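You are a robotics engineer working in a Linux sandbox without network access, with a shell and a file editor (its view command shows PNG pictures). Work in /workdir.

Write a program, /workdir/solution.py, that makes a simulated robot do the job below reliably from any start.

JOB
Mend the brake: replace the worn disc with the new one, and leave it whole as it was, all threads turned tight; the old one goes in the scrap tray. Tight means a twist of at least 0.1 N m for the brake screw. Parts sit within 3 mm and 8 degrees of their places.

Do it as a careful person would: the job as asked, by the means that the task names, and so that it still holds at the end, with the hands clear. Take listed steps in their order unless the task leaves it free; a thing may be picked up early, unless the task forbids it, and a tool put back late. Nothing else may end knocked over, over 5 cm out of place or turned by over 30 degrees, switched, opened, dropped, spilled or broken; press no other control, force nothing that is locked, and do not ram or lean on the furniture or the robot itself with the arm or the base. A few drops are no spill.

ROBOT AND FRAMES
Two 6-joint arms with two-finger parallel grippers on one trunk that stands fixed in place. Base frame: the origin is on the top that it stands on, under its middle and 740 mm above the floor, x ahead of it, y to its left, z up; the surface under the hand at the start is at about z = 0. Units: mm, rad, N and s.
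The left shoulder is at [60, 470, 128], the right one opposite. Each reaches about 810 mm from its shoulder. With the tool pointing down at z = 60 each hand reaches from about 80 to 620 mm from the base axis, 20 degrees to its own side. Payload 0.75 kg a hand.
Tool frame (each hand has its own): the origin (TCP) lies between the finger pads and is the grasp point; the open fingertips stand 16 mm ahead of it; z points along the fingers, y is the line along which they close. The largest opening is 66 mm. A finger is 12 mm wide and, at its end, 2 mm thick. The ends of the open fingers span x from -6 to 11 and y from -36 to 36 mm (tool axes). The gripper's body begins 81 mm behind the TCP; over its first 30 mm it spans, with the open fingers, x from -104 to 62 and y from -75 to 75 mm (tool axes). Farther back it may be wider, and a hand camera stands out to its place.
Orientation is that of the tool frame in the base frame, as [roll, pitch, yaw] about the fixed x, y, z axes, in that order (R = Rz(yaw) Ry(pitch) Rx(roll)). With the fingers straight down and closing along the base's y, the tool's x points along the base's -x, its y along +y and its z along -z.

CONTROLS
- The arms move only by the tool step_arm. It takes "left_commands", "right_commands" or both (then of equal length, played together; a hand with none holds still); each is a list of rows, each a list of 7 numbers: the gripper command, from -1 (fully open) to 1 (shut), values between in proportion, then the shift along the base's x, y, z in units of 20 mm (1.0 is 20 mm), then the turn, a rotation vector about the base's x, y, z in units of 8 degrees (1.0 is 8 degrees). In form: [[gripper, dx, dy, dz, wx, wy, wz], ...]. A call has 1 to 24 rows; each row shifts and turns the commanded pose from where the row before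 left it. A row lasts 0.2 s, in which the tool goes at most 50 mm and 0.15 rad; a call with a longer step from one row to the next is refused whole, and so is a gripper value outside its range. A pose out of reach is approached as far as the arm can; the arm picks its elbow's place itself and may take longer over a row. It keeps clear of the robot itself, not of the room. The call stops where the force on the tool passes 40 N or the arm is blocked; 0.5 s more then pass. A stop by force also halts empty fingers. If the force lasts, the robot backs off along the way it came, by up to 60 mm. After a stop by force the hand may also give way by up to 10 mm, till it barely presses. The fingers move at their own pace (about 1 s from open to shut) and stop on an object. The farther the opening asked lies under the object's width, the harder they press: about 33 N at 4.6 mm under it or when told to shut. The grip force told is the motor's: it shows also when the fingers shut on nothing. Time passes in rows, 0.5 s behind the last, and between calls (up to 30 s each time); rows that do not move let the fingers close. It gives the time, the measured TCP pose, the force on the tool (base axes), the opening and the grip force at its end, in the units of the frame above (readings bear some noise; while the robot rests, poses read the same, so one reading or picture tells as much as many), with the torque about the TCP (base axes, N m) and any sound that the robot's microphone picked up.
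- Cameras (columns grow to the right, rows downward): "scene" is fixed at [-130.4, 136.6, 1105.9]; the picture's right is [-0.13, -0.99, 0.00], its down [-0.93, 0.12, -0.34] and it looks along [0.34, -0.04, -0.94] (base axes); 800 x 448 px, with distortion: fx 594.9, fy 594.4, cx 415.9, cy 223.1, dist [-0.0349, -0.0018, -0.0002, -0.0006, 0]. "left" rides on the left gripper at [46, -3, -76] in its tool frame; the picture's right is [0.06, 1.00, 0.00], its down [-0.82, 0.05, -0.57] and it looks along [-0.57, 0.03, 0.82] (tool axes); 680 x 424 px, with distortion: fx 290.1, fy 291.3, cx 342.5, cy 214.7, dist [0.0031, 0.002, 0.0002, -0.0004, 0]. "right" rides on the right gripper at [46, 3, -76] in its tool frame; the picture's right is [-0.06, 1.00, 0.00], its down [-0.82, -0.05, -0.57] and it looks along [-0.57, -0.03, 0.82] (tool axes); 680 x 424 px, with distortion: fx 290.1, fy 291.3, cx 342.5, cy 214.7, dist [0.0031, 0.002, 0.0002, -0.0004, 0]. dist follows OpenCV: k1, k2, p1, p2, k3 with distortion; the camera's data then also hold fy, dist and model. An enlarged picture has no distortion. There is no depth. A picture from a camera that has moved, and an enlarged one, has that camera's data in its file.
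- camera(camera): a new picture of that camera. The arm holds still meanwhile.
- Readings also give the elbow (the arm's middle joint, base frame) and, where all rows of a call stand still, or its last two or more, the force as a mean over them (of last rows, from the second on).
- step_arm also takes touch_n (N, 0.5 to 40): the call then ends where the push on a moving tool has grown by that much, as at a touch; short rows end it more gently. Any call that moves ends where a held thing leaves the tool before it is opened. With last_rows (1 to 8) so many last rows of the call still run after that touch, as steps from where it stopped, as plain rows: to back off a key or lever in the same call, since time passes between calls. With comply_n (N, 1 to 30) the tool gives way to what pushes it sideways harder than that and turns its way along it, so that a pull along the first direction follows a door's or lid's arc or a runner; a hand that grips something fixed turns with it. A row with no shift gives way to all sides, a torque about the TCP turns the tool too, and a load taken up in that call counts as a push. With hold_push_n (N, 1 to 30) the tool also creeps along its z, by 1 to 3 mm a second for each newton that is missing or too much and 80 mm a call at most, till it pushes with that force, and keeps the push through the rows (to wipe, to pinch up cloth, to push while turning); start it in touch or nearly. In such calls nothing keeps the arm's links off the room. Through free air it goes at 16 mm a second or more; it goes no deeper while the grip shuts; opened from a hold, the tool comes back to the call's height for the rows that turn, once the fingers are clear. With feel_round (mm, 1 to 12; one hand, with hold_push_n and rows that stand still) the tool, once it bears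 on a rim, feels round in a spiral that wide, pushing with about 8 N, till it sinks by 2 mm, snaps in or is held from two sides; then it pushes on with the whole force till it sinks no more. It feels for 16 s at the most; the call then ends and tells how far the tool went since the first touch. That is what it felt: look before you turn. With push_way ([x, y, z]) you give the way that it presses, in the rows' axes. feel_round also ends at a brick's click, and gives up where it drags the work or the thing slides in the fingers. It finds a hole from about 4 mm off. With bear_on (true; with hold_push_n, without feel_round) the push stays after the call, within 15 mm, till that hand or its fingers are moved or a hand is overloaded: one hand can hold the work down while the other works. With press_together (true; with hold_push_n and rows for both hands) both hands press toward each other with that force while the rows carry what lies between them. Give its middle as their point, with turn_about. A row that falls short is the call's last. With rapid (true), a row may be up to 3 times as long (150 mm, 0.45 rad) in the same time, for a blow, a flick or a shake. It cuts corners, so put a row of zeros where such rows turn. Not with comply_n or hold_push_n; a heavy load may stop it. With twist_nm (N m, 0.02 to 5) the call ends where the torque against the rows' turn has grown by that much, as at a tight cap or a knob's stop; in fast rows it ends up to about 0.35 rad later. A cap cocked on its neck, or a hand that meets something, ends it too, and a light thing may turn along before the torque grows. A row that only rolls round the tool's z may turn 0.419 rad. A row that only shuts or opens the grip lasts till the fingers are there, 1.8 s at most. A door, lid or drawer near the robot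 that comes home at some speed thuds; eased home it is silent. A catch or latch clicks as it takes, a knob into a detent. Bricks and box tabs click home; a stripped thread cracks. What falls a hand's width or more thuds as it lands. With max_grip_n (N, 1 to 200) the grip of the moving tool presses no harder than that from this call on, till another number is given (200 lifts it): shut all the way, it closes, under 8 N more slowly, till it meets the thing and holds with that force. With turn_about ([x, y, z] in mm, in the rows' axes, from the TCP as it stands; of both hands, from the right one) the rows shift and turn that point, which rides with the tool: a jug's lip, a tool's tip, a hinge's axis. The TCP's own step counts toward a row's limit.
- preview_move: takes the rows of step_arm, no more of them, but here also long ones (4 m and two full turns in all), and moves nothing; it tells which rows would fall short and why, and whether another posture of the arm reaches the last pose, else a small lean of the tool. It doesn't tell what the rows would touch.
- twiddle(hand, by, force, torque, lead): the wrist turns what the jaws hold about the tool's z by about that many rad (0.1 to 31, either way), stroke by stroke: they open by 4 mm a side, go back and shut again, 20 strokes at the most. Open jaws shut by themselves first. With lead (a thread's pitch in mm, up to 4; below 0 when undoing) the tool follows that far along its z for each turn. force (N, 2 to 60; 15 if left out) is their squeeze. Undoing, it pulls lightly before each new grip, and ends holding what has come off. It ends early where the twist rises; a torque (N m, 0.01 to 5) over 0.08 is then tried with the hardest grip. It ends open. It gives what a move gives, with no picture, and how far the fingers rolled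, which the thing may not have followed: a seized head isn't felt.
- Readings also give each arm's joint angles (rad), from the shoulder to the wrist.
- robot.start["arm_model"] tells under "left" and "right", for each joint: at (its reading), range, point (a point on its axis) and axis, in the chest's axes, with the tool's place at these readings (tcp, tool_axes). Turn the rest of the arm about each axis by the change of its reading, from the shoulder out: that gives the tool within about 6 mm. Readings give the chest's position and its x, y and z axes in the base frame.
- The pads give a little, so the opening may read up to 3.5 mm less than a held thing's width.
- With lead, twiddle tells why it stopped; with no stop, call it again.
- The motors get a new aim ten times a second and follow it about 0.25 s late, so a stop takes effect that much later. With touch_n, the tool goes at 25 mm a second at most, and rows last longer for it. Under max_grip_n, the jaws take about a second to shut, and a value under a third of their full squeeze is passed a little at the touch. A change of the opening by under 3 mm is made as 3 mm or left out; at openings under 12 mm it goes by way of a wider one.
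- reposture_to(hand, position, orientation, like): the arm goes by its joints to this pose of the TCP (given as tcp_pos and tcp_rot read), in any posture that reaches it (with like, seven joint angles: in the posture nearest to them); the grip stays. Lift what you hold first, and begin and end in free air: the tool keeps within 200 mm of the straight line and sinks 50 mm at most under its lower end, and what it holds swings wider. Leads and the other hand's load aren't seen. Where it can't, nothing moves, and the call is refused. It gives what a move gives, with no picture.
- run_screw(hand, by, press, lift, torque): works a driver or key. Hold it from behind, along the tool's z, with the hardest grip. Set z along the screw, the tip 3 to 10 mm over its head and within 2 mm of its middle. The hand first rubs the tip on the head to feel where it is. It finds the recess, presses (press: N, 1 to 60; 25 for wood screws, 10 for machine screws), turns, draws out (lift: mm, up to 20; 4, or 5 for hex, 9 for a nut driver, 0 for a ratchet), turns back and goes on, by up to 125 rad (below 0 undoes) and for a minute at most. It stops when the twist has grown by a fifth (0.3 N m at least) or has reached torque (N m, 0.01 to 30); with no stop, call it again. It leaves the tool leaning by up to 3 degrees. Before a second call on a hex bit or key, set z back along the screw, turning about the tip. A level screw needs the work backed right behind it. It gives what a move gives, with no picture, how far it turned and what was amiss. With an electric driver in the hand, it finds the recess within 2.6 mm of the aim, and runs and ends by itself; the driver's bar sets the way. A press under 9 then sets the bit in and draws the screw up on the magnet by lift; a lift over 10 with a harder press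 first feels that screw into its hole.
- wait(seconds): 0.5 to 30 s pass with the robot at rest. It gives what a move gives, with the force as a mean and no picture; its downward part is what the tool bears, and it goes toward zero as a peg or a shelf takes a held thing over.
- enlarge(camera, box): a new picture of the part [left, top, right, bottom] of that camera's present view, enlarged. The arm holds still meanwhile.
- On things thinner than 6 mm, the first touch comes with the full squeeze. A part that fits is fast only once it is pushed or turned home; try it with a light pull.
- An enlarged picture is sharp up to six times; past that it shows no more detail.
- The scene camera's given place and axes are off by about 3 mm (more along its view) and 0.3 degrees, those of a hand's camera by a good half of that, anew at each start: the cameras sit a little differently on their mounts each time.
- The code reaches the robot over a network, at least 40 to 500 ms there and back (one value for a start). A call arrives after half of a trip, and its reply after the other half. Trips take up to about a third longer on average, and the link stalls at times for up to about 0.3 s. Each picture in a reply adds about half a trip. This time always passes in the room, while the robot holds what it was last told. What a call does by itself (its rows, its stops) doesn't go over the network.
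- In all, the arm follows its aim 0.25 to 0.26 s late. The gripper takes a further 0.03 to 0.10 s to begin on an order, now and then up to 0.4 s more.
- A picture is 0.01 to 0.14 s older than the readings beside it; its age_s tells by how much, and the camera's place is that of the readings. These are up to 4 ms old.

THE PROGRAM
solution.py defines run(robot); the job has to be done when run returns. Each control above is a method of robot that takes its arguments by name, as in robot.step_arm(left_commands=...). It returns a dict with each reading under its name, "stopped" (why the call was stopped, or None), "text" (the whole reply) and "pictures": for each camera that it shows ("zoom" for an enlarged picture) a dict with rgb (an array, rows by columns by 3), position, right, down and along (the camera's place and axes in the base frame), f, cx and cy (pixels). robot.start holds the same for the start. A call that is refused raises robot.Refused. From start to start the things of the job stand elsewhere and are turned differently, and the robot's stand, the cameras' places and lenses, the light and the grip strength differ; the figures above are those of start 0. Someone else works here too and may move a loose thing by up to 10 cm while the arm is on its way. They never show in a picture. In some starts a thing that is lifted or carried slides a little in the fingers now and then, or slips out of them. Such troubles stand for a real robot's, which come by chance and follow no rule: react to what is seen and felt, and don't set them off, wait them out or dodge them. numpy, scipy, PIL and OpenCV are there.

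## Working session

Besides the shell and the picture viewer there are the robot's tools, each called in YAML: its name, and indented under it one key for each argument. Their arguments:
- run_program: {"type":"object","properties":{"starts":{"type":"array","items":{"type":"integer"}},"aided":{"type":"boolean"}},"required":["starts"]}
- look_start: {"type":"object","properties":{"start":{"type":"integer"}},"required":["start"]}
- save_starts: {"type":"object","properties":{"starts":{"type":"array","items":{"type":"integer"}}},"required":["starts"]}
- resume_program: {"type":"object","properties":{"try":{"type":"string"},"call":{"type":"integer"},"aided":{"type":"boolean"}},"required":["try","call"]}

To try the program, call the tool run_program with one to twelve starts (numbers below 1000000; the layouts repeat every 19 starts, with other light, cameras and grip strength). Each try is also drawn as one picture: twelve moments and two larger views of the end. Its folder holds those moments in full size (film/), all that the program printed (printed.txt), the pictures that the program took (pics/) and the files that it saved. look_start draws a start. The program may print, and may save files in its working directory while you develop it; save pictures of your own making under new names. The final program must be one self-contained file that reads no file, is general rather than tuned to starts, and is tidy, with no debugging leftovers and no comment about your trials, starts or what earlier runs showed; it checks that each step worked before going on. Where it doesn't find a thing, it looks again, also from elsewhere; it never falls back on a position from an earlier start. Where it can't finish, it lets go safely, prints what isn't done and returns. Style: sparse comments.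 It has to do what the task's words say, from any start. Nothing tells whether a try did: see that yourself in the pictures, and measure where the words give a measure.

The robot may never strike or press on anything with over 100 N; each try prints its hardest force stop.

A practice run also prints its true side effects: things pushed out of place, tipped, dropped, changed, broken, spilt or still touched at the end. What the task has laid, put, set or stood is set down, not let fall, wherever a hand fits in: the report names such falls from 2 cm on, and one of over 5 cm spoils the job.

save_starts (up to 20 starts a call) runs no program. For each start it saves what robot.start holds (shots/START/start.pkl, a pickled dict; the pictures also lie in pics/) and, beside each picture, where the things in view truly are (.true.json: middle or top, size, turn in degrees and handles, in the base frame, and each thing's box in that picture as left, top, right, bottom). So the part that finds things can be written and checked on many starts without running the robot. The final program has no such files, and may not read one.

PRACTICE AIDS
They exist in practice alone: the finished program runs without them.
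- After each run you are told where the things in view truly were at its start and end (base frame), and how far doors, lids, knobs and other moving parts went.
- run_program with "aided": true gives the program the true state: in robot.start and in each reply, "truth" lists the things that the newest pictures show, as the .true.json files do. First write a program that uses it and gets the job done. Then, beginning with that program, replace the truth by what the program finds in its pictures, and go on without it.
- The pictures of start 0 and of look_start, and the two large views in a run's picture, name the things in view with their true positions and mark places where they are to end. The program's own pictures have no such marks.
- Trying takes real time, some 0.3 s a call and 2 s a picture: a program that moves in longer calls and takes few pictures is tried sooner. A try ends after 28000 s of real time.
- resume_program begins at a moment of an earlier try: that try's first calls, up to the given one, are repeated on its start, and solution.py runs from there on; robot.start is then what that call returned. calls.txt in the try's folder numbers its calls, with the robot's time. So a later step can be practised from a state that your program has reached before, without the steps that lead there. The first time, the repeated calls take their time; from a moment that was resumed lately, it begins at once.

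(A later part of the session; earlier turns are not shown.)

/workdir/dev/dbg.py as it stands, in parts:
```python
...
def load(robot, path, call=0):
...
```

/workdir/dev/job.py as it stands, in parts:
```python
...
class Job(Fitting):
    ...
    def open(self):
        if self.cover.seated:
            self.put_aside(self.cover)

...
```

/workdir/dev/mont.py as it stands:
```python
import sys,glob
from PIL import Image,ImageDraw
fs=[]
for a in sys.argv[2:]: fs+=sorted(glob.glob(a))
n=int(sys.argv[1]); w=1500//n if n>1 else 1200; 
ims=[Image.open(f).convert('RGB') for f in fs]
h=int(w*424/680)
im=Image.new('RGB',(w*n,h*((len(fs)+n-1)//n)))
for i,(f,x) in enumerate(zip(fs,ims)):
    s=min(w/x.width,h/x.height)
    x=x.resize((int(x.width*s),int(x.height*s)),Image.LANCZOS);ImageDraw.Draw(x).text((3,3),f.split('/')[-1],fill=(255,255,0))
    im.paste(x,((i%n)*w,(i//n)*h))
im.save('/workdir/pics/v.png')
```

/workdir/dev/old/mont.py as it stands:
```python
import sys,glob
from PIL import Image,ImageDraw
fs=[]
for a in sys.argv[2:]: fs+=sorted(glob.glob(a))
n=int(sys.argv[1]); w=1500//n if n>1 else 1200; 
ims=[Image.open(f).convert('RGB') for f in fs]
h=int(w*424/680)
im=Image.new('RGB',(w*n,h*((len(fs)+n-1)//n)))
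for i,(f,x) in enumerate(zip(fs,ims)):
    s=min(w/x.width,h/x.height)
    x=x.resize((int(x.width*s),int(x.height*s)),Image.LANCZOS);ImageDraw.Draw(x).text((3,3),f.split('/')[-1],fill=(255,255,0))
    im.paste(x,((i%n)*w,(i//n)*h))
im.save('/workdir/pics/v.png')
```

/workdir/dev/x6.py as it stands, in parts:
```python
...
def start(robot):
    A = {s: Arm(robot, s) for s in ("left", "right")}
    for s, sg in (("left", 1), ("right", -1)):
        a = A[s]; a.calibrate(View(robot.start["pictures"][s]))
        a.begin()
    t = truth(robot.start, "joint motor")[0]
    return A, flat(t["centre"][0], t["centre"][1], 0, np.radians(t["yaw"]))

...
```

```bash
cd /workdir; grep -v "^  File\|^     *[a-z~^]*[(~^]" runs/062_start12/log.txt | cut -c1-190 | awk '/saved step2/,/saved step7/' | head -170
```

```text
saved step2 at 193 t 318.6
plan new disc 1.53 right lean 32 cam [ 0.84 -0.07  0.53] [ 289.41 -135.3    12.18]
plan new disc 1.53 right lean 32 cam [ 0.84 -0.07  0.53] [ 289.41 -135.3    12.18]
plan new disc 1.20 right lean 20 cam [ 0.93 -0.08  0.35] [ 174. -170.    8.]
plan new disc 1.20 right lean 20 cam [ 0.93 -0.08  0.35] [ 174. -170.    8.]
  fit new disc 1.00 163 [ 285.19 -135.17   10.77] [-4.22  0.13 -1.41] [0.73 0.67 3.31]
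  fit new disc 1.00 288 [ 284.89 -135.03   11.34] [-0.3   0.14  0.58] [-0.67 -0.39  0.19]
take new disc [ 1.08 -0.68 -1.04] [ 0.43 -0.32  0.1 ] [-0.7 -0.2  2.6] 351.0
   gripped 44.7 [ 0.32 -0.42 -0.49] [ 0.65 -0.09  0.01] [-0.52 -1.75  2.59]
   lifted [ 0.95  3.3  -9.75] [ 0.47 -0.15  0.04] [ 0.2 -0.2 -4.7]
  fit new disc 1.00 291 [ 284.09 -137.27   49.76] [0.08 0.6  0.31] [0.31 0.26 0.04]
   down [ -0.19  -0.91 -10.13] [0.1 0.3 1.6]
   down [-0.04 -0.28 -6.55] [0.8 1.6 2. ]
   down [ 0.09 -0.69 -4.47] [ 0.2 -0.2  8.5]
   down [ 0.09 -0.69 -4.37] [ 1.4  2.7 12.9]
  fit new disc 1.00 253 [ 174.28 -169.28   12.04] [ 0.37  0.05 -0.33] [-0.83  0.13 -0.03]
  driver 0.94 65 1 [ -1.07  -0.41 130.     2.93  -0.31  15.57] roll -1 w 24.0 387.3
    held [ -0.18  -0.46 131.03   2.69  -0.24  16.57] roll -22
  driver 1.00 69 1 [-115.1    -2.57   76.3    -0.65   -0.13   73.91] roll 1 w 47.7 394.6
  driver 0.95 74 1 [-114.5     0.68   37.58   -0.      0.51   37.49] roll -1 w 37.6 399.5
  gripping [-0.06  0.15  1.13] [-0.4  -0.18 -0.08] [-3.2 -4.6  0. ]
  driver 0.96 134 1 [-113.29    0.61    3.89    1.21   -0.17    4.13] roll 0 w 26.2 405.3
  laid [-0.02 -4.    2.06] [-0.35 -0.15  0.18] [-0.4  2.   3. ]
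  driver 0.96 118 1 [-111.72   -4.88   49.3     2.75   -4.71   46.6 ] roll 2 w 34.1 433.1
saved step3 at 267 t 440.7
plan cover 0.06 left lean 0 cam [ 0.6 -0.8  0. ] [187.31  81.95  88.  ]
plan cover 0.06 left lean 0 cam [ 0.6 -0.8  0. ] [214. 378.   8.]
plan cover 0.06 left lean 0 cam [ 0.6 -0.8  0. ] [214. 378.   8.]
  fit motor 0.80 516 [187.84  82.09  90.2 ] [0.53 0.14 0.2 ] [-0.04  0.33 -0.17]
  fit motor 0.82 630 [187.74  81.46  90.16] [ 0.43 -0.49  0.16] [-0.02 -0.03  0.08]
take cover [-0.61  0.48  2.04] [-0.68 -0.06  0.01] [-0.2  1.9  1.8] 462.0
   gripped 49.3 [-0.52 -0.06  2.65] [-0.84 -0.03  0.02] [-1.21  4.09  0.61]
   lifted [ 0.36 -0.27 -5.04] [-0.57 -0.19  0.01] [ 0.1 -1.2 -7.7]
  fit cover 0.89 235 [186.2   84.25 125.3 ] [0.07 0.24 0.09] [ 0.29 -0.16  0.11]
   down [ -1.22   1.09 -10.19] [ 1.3  0.6 -0.8]
   down [-2.23  1.49 -6.78] [ 0.7  0.2 -0.3]
   down [-1.45  1.09 -4.17] [ 0.6  0.4 -0.6]
   down [-0.75  1.5  -0.76] [ 0.6 -0.1 -0.5]
   down [-1.36  2.12  2.65] [-1.4 -0.6  5.4]
   down [-1.35  2.14  2.75] [-7.8  4.1 27.1]
  fit cover 0.91 214 [215.11 376.28   4.48] [-0.2   0.4  -0.77] [-0.27 -0.67  0.01]
saved step4 at 296 t 484.9
plan worn disc 0.00 left lean 0 cam [ 0.64 -0.76  0.  ] [175.2  245.93   8.  ]
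  fit motor 0.77 473 [187.09  82.77  89.79] [-0.23  0.82 -0.21] [ 0.05 -0.    0.  ]
  fit motor 0.80 568 [187.57  81.38  89.92] [ 0.25 -0.57 -0.08] [-0.08 -0.09  0.13]
take worn disc [ 0.52 -0.49  0.13] [-0.87 -0.22 -0.06] [-0.3  1.2  1.4] 496.3
   gripped 44.7 [ 0.31 -0.08  0.22] [-0.86 -0.14 -0.06] [ 0.59 -0.17  4.29]
   lifted [ 0.34 -2.67 -8.5 ] [-0.91 -0.13  0.03] [-0.8 -0.6 -4. ]
  fit worn disc 1.00 255 [186.52  84.24 116.03] [-0.3  -0.16 -0.4 ] [ 0.18  0.38 -0.12]
  fit worn disc 0.97 121 [176.99 246.45 119.93] [ 0.05  0.14 -0.31] [-0.23 -0.59  0.26]
  fit tray 1.00 152 [178.24 238.74  29.74] [ 3.07 -7.09  4.74] [ 0.38  0.27 -0.16]
   down [ -1.8    1.58 -10.86] [ 0.1 -0.4  2.4]
   down [-1.22  0.88 -7.55] [ 0.7 -1.4  2. ]
   down [-1.24  1.33 -2.86] [ 1.  -0.1  2.6]
   down [-0.95  0.6   0.67] [-0.5  0.6  9.5]
   down [-1.06  1.04  0.75] [-1.1  3.8 18.1]
  fit worn disc 0.95 209 [178.56 238.29   7.4 ] [-0.34 -0.33  0.15] [ 0.    0.62 -0.13]
saved step5 at 324 t 529.3
plan new disc 0.94 right lean 20 cam [-0.23 -0.91  0.35] [187.31  81.95  80.  ]
plan new disc 0.94 right lean 20 cam [-0.23 -0.91  0.35] [187.31  81.95  80.  ]
  fit new disc 1.00 144 [ 174.39 -169.07   11.85] [ 0.11  0.21 -0.19] [ 0.72  0.24 -0.25]
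  fit new disc 1.00 252 [ 174.01 -169.1    12.21] [-0.38 -0.03  0.37] [-1.22  0.45 -0.15]
take new disc [-0.55  0.22 -0.02] [-0.29  0.   -0.05] [0.7 0.3 1.3] 549.6
   gripped 44.7 [-0.3   1.47 -0.18] [-0.01 -0.07  0.06] [-0.64 -0.91  3.45]
   lifted [  2.36   4.39 -11.09] [ 0.84 -0.4   0.14] [ 0.4 -0.6 -4.5]
  fit new disc 1.00 254 [ 174.23 -172.88   51.57] [ 0.54 -0.97  0.19] [ 0.24 -0.23 -0.37]
  fit new disc 0.99 177 [178.99  79.94 132.35] [-0.06 -0.08 -0.07] [ 0.39 -0.41 -0.33]
  fit motor 0.90 318 [186.91  81.16  90.29] [-0.4  -0.79  0.29] [ 0.18 -0.32  0.09]
       unsettled [1.69 2.27 1.86] [-0.02 -0.48 -0.42]
  fit new disc 1.00 217 [185.71  79.69 118.15] [0.04 0.02 0.01] [0.35 0.14 0.94]
  fit motor 0.88 394 [187.26  82.7   90.13] [-0.05  0.75  0.13] [-0.03  0.01  0.04]
  fit new disc 1.00 205 [186.81  82.02 110.01] [ 0.    0.01 -0.01] [ 0.09 -0.    0.09]
  fit motor 0.88 413 [187.3   81.23  89.79] [-0.01 -0.72 -0.21] [ 0.01  0.05 -0.03]
       unsettled [-0.97 -0.32 -0.67] [-0.58 -0.35  0.03]
hover [ -1.01  -0.44 -31.67] [-0.87 -0.25  0.03] 576.6 [ -5.58 -19.76 -17.49   2.04   4.78  -6.47]
       lower [-0.76 -0.5  -2.77] [-2.4 -7.3 -0.5]
       lower [-1.14  0.26  0.64] [-2.  -6.1 -0.5]
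  fit new disc 1.00 194 [188.49  81.68 103.82] [-0.   -0.   -0.04] [ 0.13  0.06 -0.07]
  fit motor 0.85 424 [187.07  82.18  90.  ] [-0.24  0.23 -0.  ] [-0.04  0.02 -0.01]
   sunk [ -1.4    0.5  -23.82] [ 0.03 -0.39  0.19] [-2.  -6.1 -0.5]
  fit new disc 1.00 186 [190.08  81.73  96.88] [-0.02 -0.   -0.01] [ 0.01 -0.08  0.  ]
  fit motor 0.94 463 [187.32  82.18  89.97] [ 0.    0.23 -0.03] [-0.02  0.04  0.06]
  fit new disc 1.00 180 [187.65  82.24  91.92] [ 0.01 -0.    0.01] [-0.23  0.09  0.05]
  fit motor 0.94 466 [187.23  81.82  89.93] [-0.09 -0.13 -0.07] [ 0.07  0.01 -0.09]
hover [ -0.38  -0.44 -11.99] [-0.35 -0.54 -0.44] 583.1 [ -5.53 -18.41 -14.22   1.91   2.19  -5.8 ]
       lower [-0.31 -0.26 -2.  ] [-2.4 -7.2  1.4]
       lower [ 0.21 -0.31 -1.4 ] [-2.8 -6.1  4.5]
       lower [ 0.   -0.46  4.07] [-2.1 -8.1  5.1]
  fit new disc 1.00 173 [187.35  82.48  80.43] [-0.03  0.02 -0.  ] [ 0.18  0.19 -0.04]
  fit motor 0.94 493 [187.28  82.13  90.12] [-0.03  0.18  0.12] [ 0.01 -0.    0.08]
   sunk [-0.01 -0.3  -0.3 ] [ 0.76 -0.79 -0.36] [-2.1 -8.1  5.1]
       lower [-0.01 -0.4  -1.3 ] [-2.1 -6.5  6.5]
       lower [-0.01 -0.4  -1.3 ] [-0.6 -3.7  9. ]
   seated [-0.01 -0.4  -0.3 ] [ 0.76 -0.79 -0.36] [-0.6 -3.7  9. ]
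  fit motor 0.95 671 [188.04  82.27  90.18] [0.72 0.32 0.18] [ 0.01 -0.07 -0.18]
  fit new disc 1.00 143 [187.36  82.15  79.81] [ 0.05  0.2  -0.19] [-0.07 -0.25  0.21]
  fit motor 0.95 671 [187.31  81.95  90.  ] [-0. -0.  0.] [-0. -0. -0.]
  fit new disc 1.00 143 [187.36  82.15  79.81] [ 0.05  0.2  -0.19] [-0.07 -0.25  0.22]
  fit motor 0.95 672 [187.31  81.95  90.  ] [-0.  0. -0.] [ 0.  0. -0.]
   left [-0.14 -0.15 -0.19] [-0.07 -0.25  0.22] [('joint', [189.0, 84.0, 52.0], 120.0, 0), ('new d', [189.0, 84.0, 80.0], 121.0, 0), ('press', [213.0, 379.0, 4.0], 164.0, 0), ('green', [213.
saved step6 at 382 t 597.5
plan cover 0.06 left lean 0 cam [ 0.99 -0.15  0.  ] [187.31  81.95  88.  ]
plan cover 0.06 left lean 0 cam [ 0.99 -0.15  0.  ] [187.31  81.95  88.  ]
  fit cover 0.90 173 [215.28 375.72   4.64] [ 0.17 -0.57  0.16] [ 0.11  0.19 -0.2 ]
  fit cover 0.92 247 [215.34 375.91   4.7 ] [0.06 0.19 0.06] [-0.12  0.05  0.09]
       unsettled [ 0.51 -0.44  1.46] [-0.4  -0.43  0.07]
take cover [-0.82  0.29  0.34] [-0.17 -0.87  0.1 ] [-1.  -1.   1.4] 625.4
   gripped 49.3 [-0.39  0.05  0.46] [-0.3  -0.96  0.05] [-2.24  0.22  3.69]
   lifted [  4.49  -2.74 -10.91] [-0.03 -0.17  0.07] [ 0.4  0.1 -8. ]
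  fit cover 0.85 229 [212.66 377.36  43.49] [ 0.27 -0.15 -0.1 ] [ 0.22 -0.57 -0.14]
  fit cover 0.90 227 [194.6   22.19 135.  ] [-0.04 -0.01 -0.2 ] [ 0.1   0.12 -0.01]
  fit motor 0.74 91 [186.63  81.29  91.42] [-0.69 -0.66  1.42] [ 0.2  -0.54 -0.41]
  fit cover 0.90 299 [187.67  81.46 119.53] [-0.   -0.05  0.15] [-0.    0.04  0.03]
  fit motor 0.66 131 [187.84  82.9   90.03] [0.52 0.95 0.03] [-0.03  0.01  0.37]
  fit motor 0.73 140 [187.86  83.02  89.13] [ 0.54  1.07 -0.87] [-0.12  0.22  0.49]
  fit cover 0.91 304 [187.96  81.93 111.06] [ 0.02 -0.    0.02] [-0.04 -0.   -0.02]
  fit motor 0.77 150 [187.23  82.06  89.95] [-0.08  0.11 -0.05] [-0.05 -0.   -0.17]
hover [  0.27   0.21 -23.65] [ 0.32  0.16 -0.01] 646.0 [ -2.54 -23.1   -7.82  -2.78  -2.1    2.99]
       lower [-0.04  0.21 -3.01] [-1.4  0.  -1.8]
       lower [ 0.06 -0.45  2.19] [-1.   4.9 -4.3]
  fit cover 0.92 305 [187.25  82.34 102.3 ] [-0.02 -0.01 -0.01] [ 0.05 -0.04 -0.06]
  fit motor 0.71 137 [187.59  81.72  89.84] [ 0.28 -0.24 -0.16] [ 0.01 -0.01  0.14]
  fit motor 0.72 139 [187.62  81.73  89.63] [ 0.31 -0.22 -0.37] [ 0.01 -0.06  0.12]
   sunk [  0.4   -0.68 -14.67] [-0.86 -0.22  0.07] [-1.   4.9 -4.3]
  fit cover 0.90 300 [186.94  82.57 102.66] [ 0.02 -0.   -0.01] [-0.04  0.02  0.01]
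  fit motor 0.74 142 [187.35  81.93  89.99] [ 0.03 -0.02 -0.01] [ 0.    0.   -0.02]
  fit motor 0.70 138 [187.13  82.    90.8 ] [-0.19  0.05  0.8 ] [ 0.01  0.75 -0.18]
  fit cover 0.91 305 [187.96  81.78  98.84] [-0.    0.02  0.02] [-0.03 -0.01  0.01]
  fit motor 0.72 146 [187.42  82.13  89.96] [ 0.11  0.18 -0.04] [-0.02 -0.01 -0.04]
  fit motor 0.71 144 [187.43  82.12  89.89] [ 0.12  0.17 -0.11] [-0.04 -0.07 -0.06]
hover [ -0.33   0.47 -10.97] [ 0.24  0.04 -0.1 ] 651.4 [ -2.35 -25.36  -4.99  -1.92  -5.14   3.27]
       lower [-0.16  0.04  0.83] [-0.6  2.8 -1.6]
  fit cover 0.92 309 [187.46  81.89  91.62] [-0.02  0.01 -0.06] [ 0.02  0.11 -0.26]
  fit motor 0.73 162 [187.19  81.96  90.03] [-0.13  0.01  0.03] [0.02 0.01 0.11]
  fit motor 0.75 163 [187.4   81.94  89.35] [ 0.08 -0.01 -0.65] [ 0.03 -0.63  0.24]
   sunk [-0.06  0.04 -4.27] [0.09 0.15 0.41] [-0.6  2.8 -1.6]
       lower [-0.04 -0.06 -1.53] [-1.3  2.1 -0.2]
       lower [-0.04 -0.06 -1.53] [-1.9  5.2  4.4]
       lower [-0.03  0.04 -1.53] [-1.6  4.3  4. ]
   seated [-0.03  0.04 -0.53] [-0.26  0.05  0.41] [-1.6  4.3  4. ]
  fit motor 0.72 320 [186.76  81.68  89.67] [-0.55 -0.27 -0.33] [ 0.12  0.12 -0.21]
  fit cover 0.85 198 [187.26  81.91  88.79] [-0.05 -0.04  0.79] [-0.1   0.05 -0.15]
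  fit motor 0.71 311 [187.31  81.95  90.  ] [-0. -0. -0.] [-0.  0.  0.]
  fit motor 0.72 312 [187.31  81.95  89.99] [-0.   -0.   -0.01] [-0.    0.    0.01]
  fit cover 0.85 197 [187.26  81.92  88.81] [-0.05 -0.03  0.81] [-0.09  0.02 -0.16]
  fit motor 0.72 312 [187.31  81.95  90.  ] [-0. -0. -0.] [-0. -0. -0.]
  fit motor 0.72 313 [187.31  81.95  90.  ] [-0. -0. -0.] [-0. -0. -0.]
   left [0.   0.06 0.81] [-0.09  0.02 -0.16] [('joint', [189.0, 84.0, 52.0], 120.0, 0), ('new d', [189.0, 84.0, 80.0], 121.0, 0), ('press', [189.0, 84.0, 88.0], 120.0, 0), ('green', [189.0, 
saved step7 at 433 t 663.5
```

```bash
cd /workdir; cat runs/06[23]_*/log.txt | grep "fit motor" | python -c "
import sys,re,numpy as np
R=[]
for l in sys.stdin:
    x=[float(v) for v in re.findall(r'-?\d+\.?\d*',l)]
    if len(x)==11 and x[0]>0.6: R.append(x)
R=np.array(R); d=np.hypot(R[:,5],R[:,6]); a=np.abs(R[:,10])
print(len(R)); print(np.percentile(d,[50,90,95,99]),np.percentile(a,[50,90,95,99]))
"
for d in runs/062_start{0,12,13} runs/063_start{1,2,11,12,17}; do awk '/saved (step1|set)/{f=1} f' $d/log.txt | grep "fit motor" | python -c "
import sys,re,numpy as np
R=np.array([[float(v) for v in re.findall(r'-?\d+\.?\d*',l)] for l in sys.stdin]); R=R[R[:,0]>.6]
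print('$d',len(R),'max shift',np.sort(np.hypot(R[:,5],R[:,6]))[-3:].round(1),'z',np.abs(R[:,7]).max(),'yaw',np.sort(np.abs(R[:,10]))[-3:],'tilt',np.abs(R[:,8:10]).max())"; done
python - <<'E'
import pickle
s=pickle.load(open('/workdir/shots/0/start.pkl','rb')); print(s['arm_model']['left']['range'])
E
ls runs/062_start9/pics | grep -v json | tail -12; tail -5 runs/062_start9/calls.txt; cat dev/mock.py
```

```text
413
[ 0.6306346   6.95790747 11.33285914 39.57722107] [1.40000e-01 1.35800e+00 5.97320e+01 1.78878e+02]
runs/062_start0 34 max shift [3.5 3.6 3.9] z 3.44 yaw [  1.05 178.91 178.92] tilt 1.02
runs/062_start12 80 max shift [1.4 2.  2.8] z 1.42 yaw [0.41 0.49 0.51] tilt 0.75
runs/062_start13 26 max shift [29.6 29.7 29.7] z 1.88 yaw [0.18 0.21 0.3 ] tilt 0.82
runs/063_start1 24 max shift [2.3 2.5 2.8] z 2.71 yaw [0.51 0.52 0.58] tilt 0.53
runs/063_start2 21 max shift [0.6 1.  1. ] z 1.75 yaw [0.19 0.19 0.21] tilt 0.52
runs/063_start11 22 max shift [2.4 2.7 4.8] z 6.56 yaw [0.4  0.41 0.59] tilt 0.81
runs/063_start12 24 max shift [1.1 1.2 1.8] z 1.11 yaw [0.34 0.5  0.6 ] tilt 0.94
runs/063_start17 21 max shift [0.8 1.  1.1] z 2.08 yaw [0.2  0.25 0.34] tilt 0.62
[[-3.05433, 3.05433], [-1.81514, 1.22173], [0.0, 0.0], [0.03491, 3.10669], [-3.05433, 3.05433], [-1.8326, 2.19911], [-3.05433, 3.05433]]
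397_zoom.png
406_zoom.png
435_scene.png
436_zoom.png
437_scene.png
451_zoom.png
454_scene.png
455_zoom.png
456_scene.png
457_zoom.png
461_zoom.png
463_zoom.png
413 734.9 s step_arm
414 735.8 s step_arm
415 736.0 s enlarge
416 738.2 s step_arm
417 738.4 s enlarge
"""Kinematic smoke test of solution.py: python mock.py [fault rate] layouts..."""
import sys, pickle, time, os, traceback; os.chdir('/tmp'); sys.path.insert(0,'/workdir'); sys.dont_write_bytecode=True
import numpy as np
import solution as S
from solution import *
L=pickle.load(open('/workdir/dev/layouts.pkl','rb'))
class Refused(Exception): pass
class Mock:
    Refused=Refused
    def __init__(self,k,rate,seed):
        self.start=pickle.load(open(f'/workdir/shots/{k}/start.pkl','rb')); self._n=0; self.t=0; self.rng=np.random.default_rng(seed); self.rate=rate
        self.kin={s:Arm(self,s) for s in ('left','right')}
        self.st={s:dict(aim=a.read,q=a.q.copy(),c=a.q.copy(),w=66.0,F=np.zeros(3)) for s,a in self.kin.items()}
        self.rise={1:0.0,-1:0.0}; self.job=None; self.notes=[]
    def fault(self,k=1): return self.rng.random()<self.rate*k
    def reply(self,stopped=None,text='clock'):
        self._n+=1; o=dict(clock=round(self.t,1),stopped=stopped,text=text,pictures={})
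        for s,a in self.kin.items():
            st=self.st[s]; T=a.forward(st['q'])
            o.update({s+'_tcp_pos':T[:3,3],s+'_tcp_rot':Rotation.from_matrix(T[:3,:3]).as_euler('xyz'),s+'_joint angles':np.insert(st['q'],2,0),s+'_grip_width':st['w'],s+'_ft_force':st['F'],s+'_torque':np.zeros(3),s+'_grasp_force':0})
        return o
    def pic(self,camera):
        p=dict(self.start['pictures'][camera]); p['rgb']=np.full_like(p['rgb'],128); self.t+=.25; o=self.reply(); o['pictures']={camera:p,'zoom':p}; return o
    def camera(self,camera): return self.pic(camera)
    def enlarge(self,camera,box):
        assert box[2]>box[0] and box[3]>box[1] and min(box)>=0,box
        return self.pic(camera)
    def reposture_to(self,hand,position,orientation,like):
        st=self.st[hand]; st['c']=np.delete(like,2); st['q']=st['c']-DROOP; st['aim']=self.kin[hand].forward(st['c']); self.t+=3; return self.reply()
    def step_arm(self,twist_nm=None,**kw):
        (key,rows),=kw.items(); s=key.split('_')[0]; a,st=self.kin[s],self.st[s]; job=self.job; arm=job.arms[s=='right']
        assert 1<=len(rows)<=24; text='clock'; stopped=None; roll0=st['q'][5]
        for r in rows:
            r=np.array(r); v=np.radians(r[4:]*8); A=st['aim']; assert np.isfinite(r).all() and abs(r[0])<=1
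            pure=np.linalg.norm(r[1:4])*20<1 and np.linalg.norm(np.cross(v,A[:3,2]))<0.01
            assert np.linalg.norm(r[1:4])*20<=50 and np.linalg.norm(v)<=(0.419 if pure else 0.15),r
            st['aim']=pose(A[:3,3]+r[1:4]*20,rot(v)@A[:3,:3]); c=a.solve(st['aim'],st['c']); lim=a.limits+(-.008,.008)
            if np.any(c<lim[:,0]) or np.any(c>lim[:,1]) or np.abs(a.forward(c)-st['aim']).max()>.1:
                text='out of reach'; self.notes.append(('reach',s,self.t,np.round(c,2))); c=np.clip(c,*lim.T)
            st['c']=c; free=c-DROOP-(arm.bias-arm.droop)+self.rng.normal(0,.0015,6)
            st['q']=np.clip(st['q'],free-FRICTION_BAND,free+FRICTION_BAND); self.t+=.2
        T,J=a.forward(st['q'],True); st['F']=np.zeros(3); M=job.motor.T; pen=0
        if isinstance(arm.load,Part):
            P=T@arm.hold; low=apply(P,arm.load.foot*UP); near=np.linalg.norm(low[:2]-M[:2,3])<20
            pen=(apply(job.seats(arm.load)[0],arm.load.foot*UP)[2] if near else 4)-low[2]
        elif arm.load and from_behind(arm):
            tip=(T@arm.hold)[:3,3]
            for e in (1,-1):
                h=job.head(e,self.rise[e])
                if np.linalg.norm(tip[:2]-h[:2])<9 and tip[2]<h[2]-3:
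                    pen=h[2]-3-tip[2]; turn=(st['q'][5]-roll0)*a.spin
                    if abs(turn)>1:
                        self.rise[e]=np.clip(self.rise[e]-turn/6.28*.78,0,4)
                        if self.rise[e]==0 and twist_nm: stopped='the torque grew'
        if pen>0: st['q'][1]+=pen/J[2,1]; st['F'][2]=2*pen
        opening=(1-rows[-1][0])*33
        if opening>0: st['w']=opening
        elif not arm.load and (st['w']>30 and st.get('open',1)):
            st['w']=22.4; tip=tip_of(T)
            if not any(f.name in('grip_driver','pass_on') for f in traceback.extract_stack()):
                st['w']=[f for f,_ in traceback.walk_stack(None) if f.f_code.co_name=='take'][0].f_locals['part'].span
            if self.fault(8): st['w']=0
        elif arm.load and self.fault(.15): st['w']=0
        st['open']=opening>0
        if self.fault(.1): stopped='force'
        if stopped: st['aim']=a.forward(st['q'])
        self.t+=.75; return self.reply(stopped,text)
def one(k,rate,seed):
    S.fit_pose=lambda views,body,T,*a,**kw:(T,0.9,100)
    r=Mock(k,rate,seed)
    S.fit_pose=lambda views,body,T,*a,**kw:(T,0.9 if not r.fault() else .3,100)
    S.locate=lambda view,body,guesses,*a,**kw:(guesses[0],0.9 if not r.fault(2) else .3,100)
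    g=lambda n,z=0: flat(*L[k][n]['centre'][:2],z,np.radians(L[k][n]['yaw']))
    D=(g('cross screwdriver',24) if 'cross screwdriver' in L[k] else flat(224,246,24,-1.48))@pose((102,0,0),np.c_[UP,(0,1,0),(-1,0,0)])
    true=dict(motor=g('joint motor'),tray=g('scrap tray'),driver=D); true['new disc']=g('new disc',L[k]['new disc']['centre'][2])
    def spot(self,thing,camera,view):
        if r.fault(10): return False
        T=true[thing.name] if thing.T is None else thing.T
        thing.T=thing.settled(T,apply(T,thing.pivot)+1000*UP); return True
    S.Bench.spot=spot
    def rise(self,end):
        RISE(self,end); return r.rise[end]
    S.Screwing.rise=rise
    def misfit(self,arm,part,G):
        MISFIT(self,arm,part,G); return 2.0 if part is self.cover else 0.3
    S.Fitting.misfit=misfit
    init=S.Job.__init__
    def spy(self,robot): r.job=self; init(self,robot)
    S.Job.__init__=spy; t=time.time()
    try: S.run(r)
    except Exception: traceback.print_exc(limit=-5,file=sys.stdout)
    S.Job.__init__=init
    print('== layout',k,'sim %.0f s, %d calls, cpu %.0f s'%(r.t,r._n,time.time()-t),r.rise,r.notes[:3],flush=True)
RISE,MISFIT=S.Screwing.rise,S.Fitting.misfit
S.save=lambda *a:None
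if os.environ.get('V'): S.log=print
rate=float(sys.argv[1])
for k in sys.argv[2:]: one(int(k)%19,rate,int(k))
```

```bash
cd /workdir; grep -n "enlarge\|camera" runs/062_start9/calls.txt | tail -14; ls runs/062_start9/pics/*.png | tail -22 | tr '\n' ' '; python dev/mont.py 3 $(ls runs/062_start9/pics/*zoom.png | tail -9)
```

```text
347:347 621.1 s camera
351:351 631.9 s enlarge
353:353 634.2 s enlarge
361:361 645.4 s enlarge
389:389 688.7 s camera
390:390 689.0 s enlarge
391:391 693.2 s camera
405:405 715.3 s enlarge
408:408 722.0 s camera
409:409 722.3 s enlarge
410:410 726.8 s camera
411:411 727.1 s enlarge
415:415 736.0 s enlarge
417:417 738.4 s enlarge
runs/062_start9/pics/342_zoom.png runs/062_start9/pics/343_right.png runs/062_start9/pics/345_zoom.png runs/062_start9/pics/355_right.png runs/062_start9/pics/358_left.png runs/062_start9/pics/361_left.png runs/062_start9/pics/374_left.png runs/062_start9/pics/384_left.png runs/062_start9/pics/391_right.png runs/062_start9/pics/395_zoom.png runs/062_start9/pics/397_zoom.png runs/062_start9/pics/406_zoom.png runs/062_start9/pics/435_scene.png runs/062_start9/pics/436_zoom.png runs/062_start9/pics/437_scene.png runs/062_start9/pics/451_zoom.png runs/062_start9/pics/454_scene.png runs/062_start9/pics/455_zoom.png runs/062_start9/pics/456_scene.png runs/062_start9/pics/457_zoom.png runs/062_start9/pics/461_zoom.png runs/062_start9/pics/463_zoom.png 
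```

View /workdir/pics/v.png

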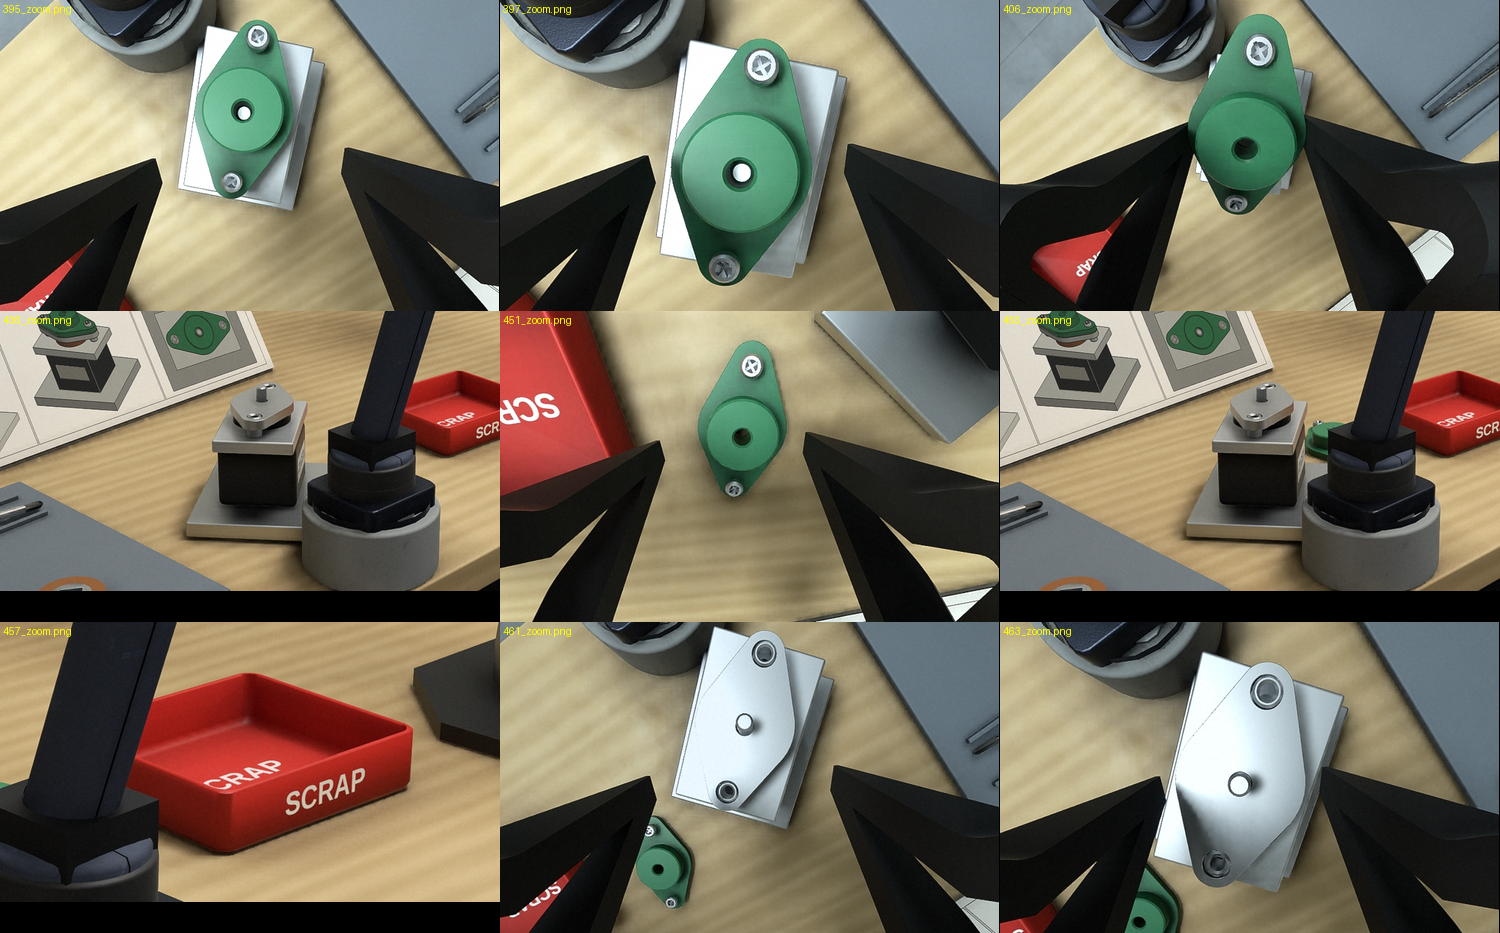

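```bash
cd /workdir; cat mk.sh; wc -l dev/*.py | tail -80
```

```text
#!/bin/sh
# usage: mk.sh "prelude" files...
pre="$1"; shift
cd /workdir/dev; (cat v_core.py arm.py note.py models.py dbg.py; echo "$pre"; cat "$@") > ../solution.py; cd /tmp; python -c "import sys; sys.path.insert(0,'/workdir'); sys.dont_write_bytecode=True; import solution"
   133 dev/job.py
    97 dev/job0.py
    10 dev/lay.py
    98 dev/mock.py
   120 dev/models.py
    13 dev/mont.py
    18 dev/note.py
   264 dev/parts.py
    65 dev/screw.py
   310 dev/screws.py
     9 dev/t1.py
    13 dev/t10.py
    38 dev/t11.py
     9 dev/t12.py
    15 dev/t13.py
    22 dev/t14.py
    13 dev/t15.py
    12 dev/t16.py
    27 dev/t17.py
    20 dev/t18.py
     9 dev/t19.py
    33 dev/t2.py
    34 dev/t20.py
    11 dev/t21.py
    25 dev/t22.py
    15 dev/t23.py
    14 dev/t24.py
    20 dev/t25.py
     8 dev/t26.py
    40 dev/t27.py
    11 dev/t28.py
    20 dev/t29.py
    10 dev/t3.py
    24 dev/t30.py
    11 dev/t31.py
    17 dev/t32.py
    15 dev/t33.py
    23 dev/t34.py
    32 dev/t35.py
    50 dev/t36.py
    22 dev/t37.py
    14 dev/t4.py
    30 dev/t5.py
    36 dev/t6.py
    17 dev/t7.py
    13 dev/t8.py
     8 dev/t9.py
   416 dev/v_core.py
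    30 dev/x1.py
    13 dev/x10.py
    33 dev/x11.py
    21 dev/x12.py
    29 dev/x13.py
    21 dev/x14.py
    17 dev/x15.py
    67 dev/x16.py
    34 dev/x16a.py
    37 dev/x17.py
    22 dev/x17a.py
    27 dev/x18.py
    66 dev/x19.py
    36 dev/x2.py
    16 dev/x20.py
    25 dev/x21.py
    42 dev/x22.py
    17 dev/x23.py
    32 dev/x24.py
    20 dev/x25.py
     9 dev/x26.py
     9 dev/x27.py
    62 dev/x28.py
    33 dev/x3.py
    26 dev/x4.py
    25 dev/x5.py
    51 dev/x6.py
    28 dev/x7.py
    28 dev/x8.py
    21 dev/x9.py
    46 dev/x_lib.py
  3840 total
```

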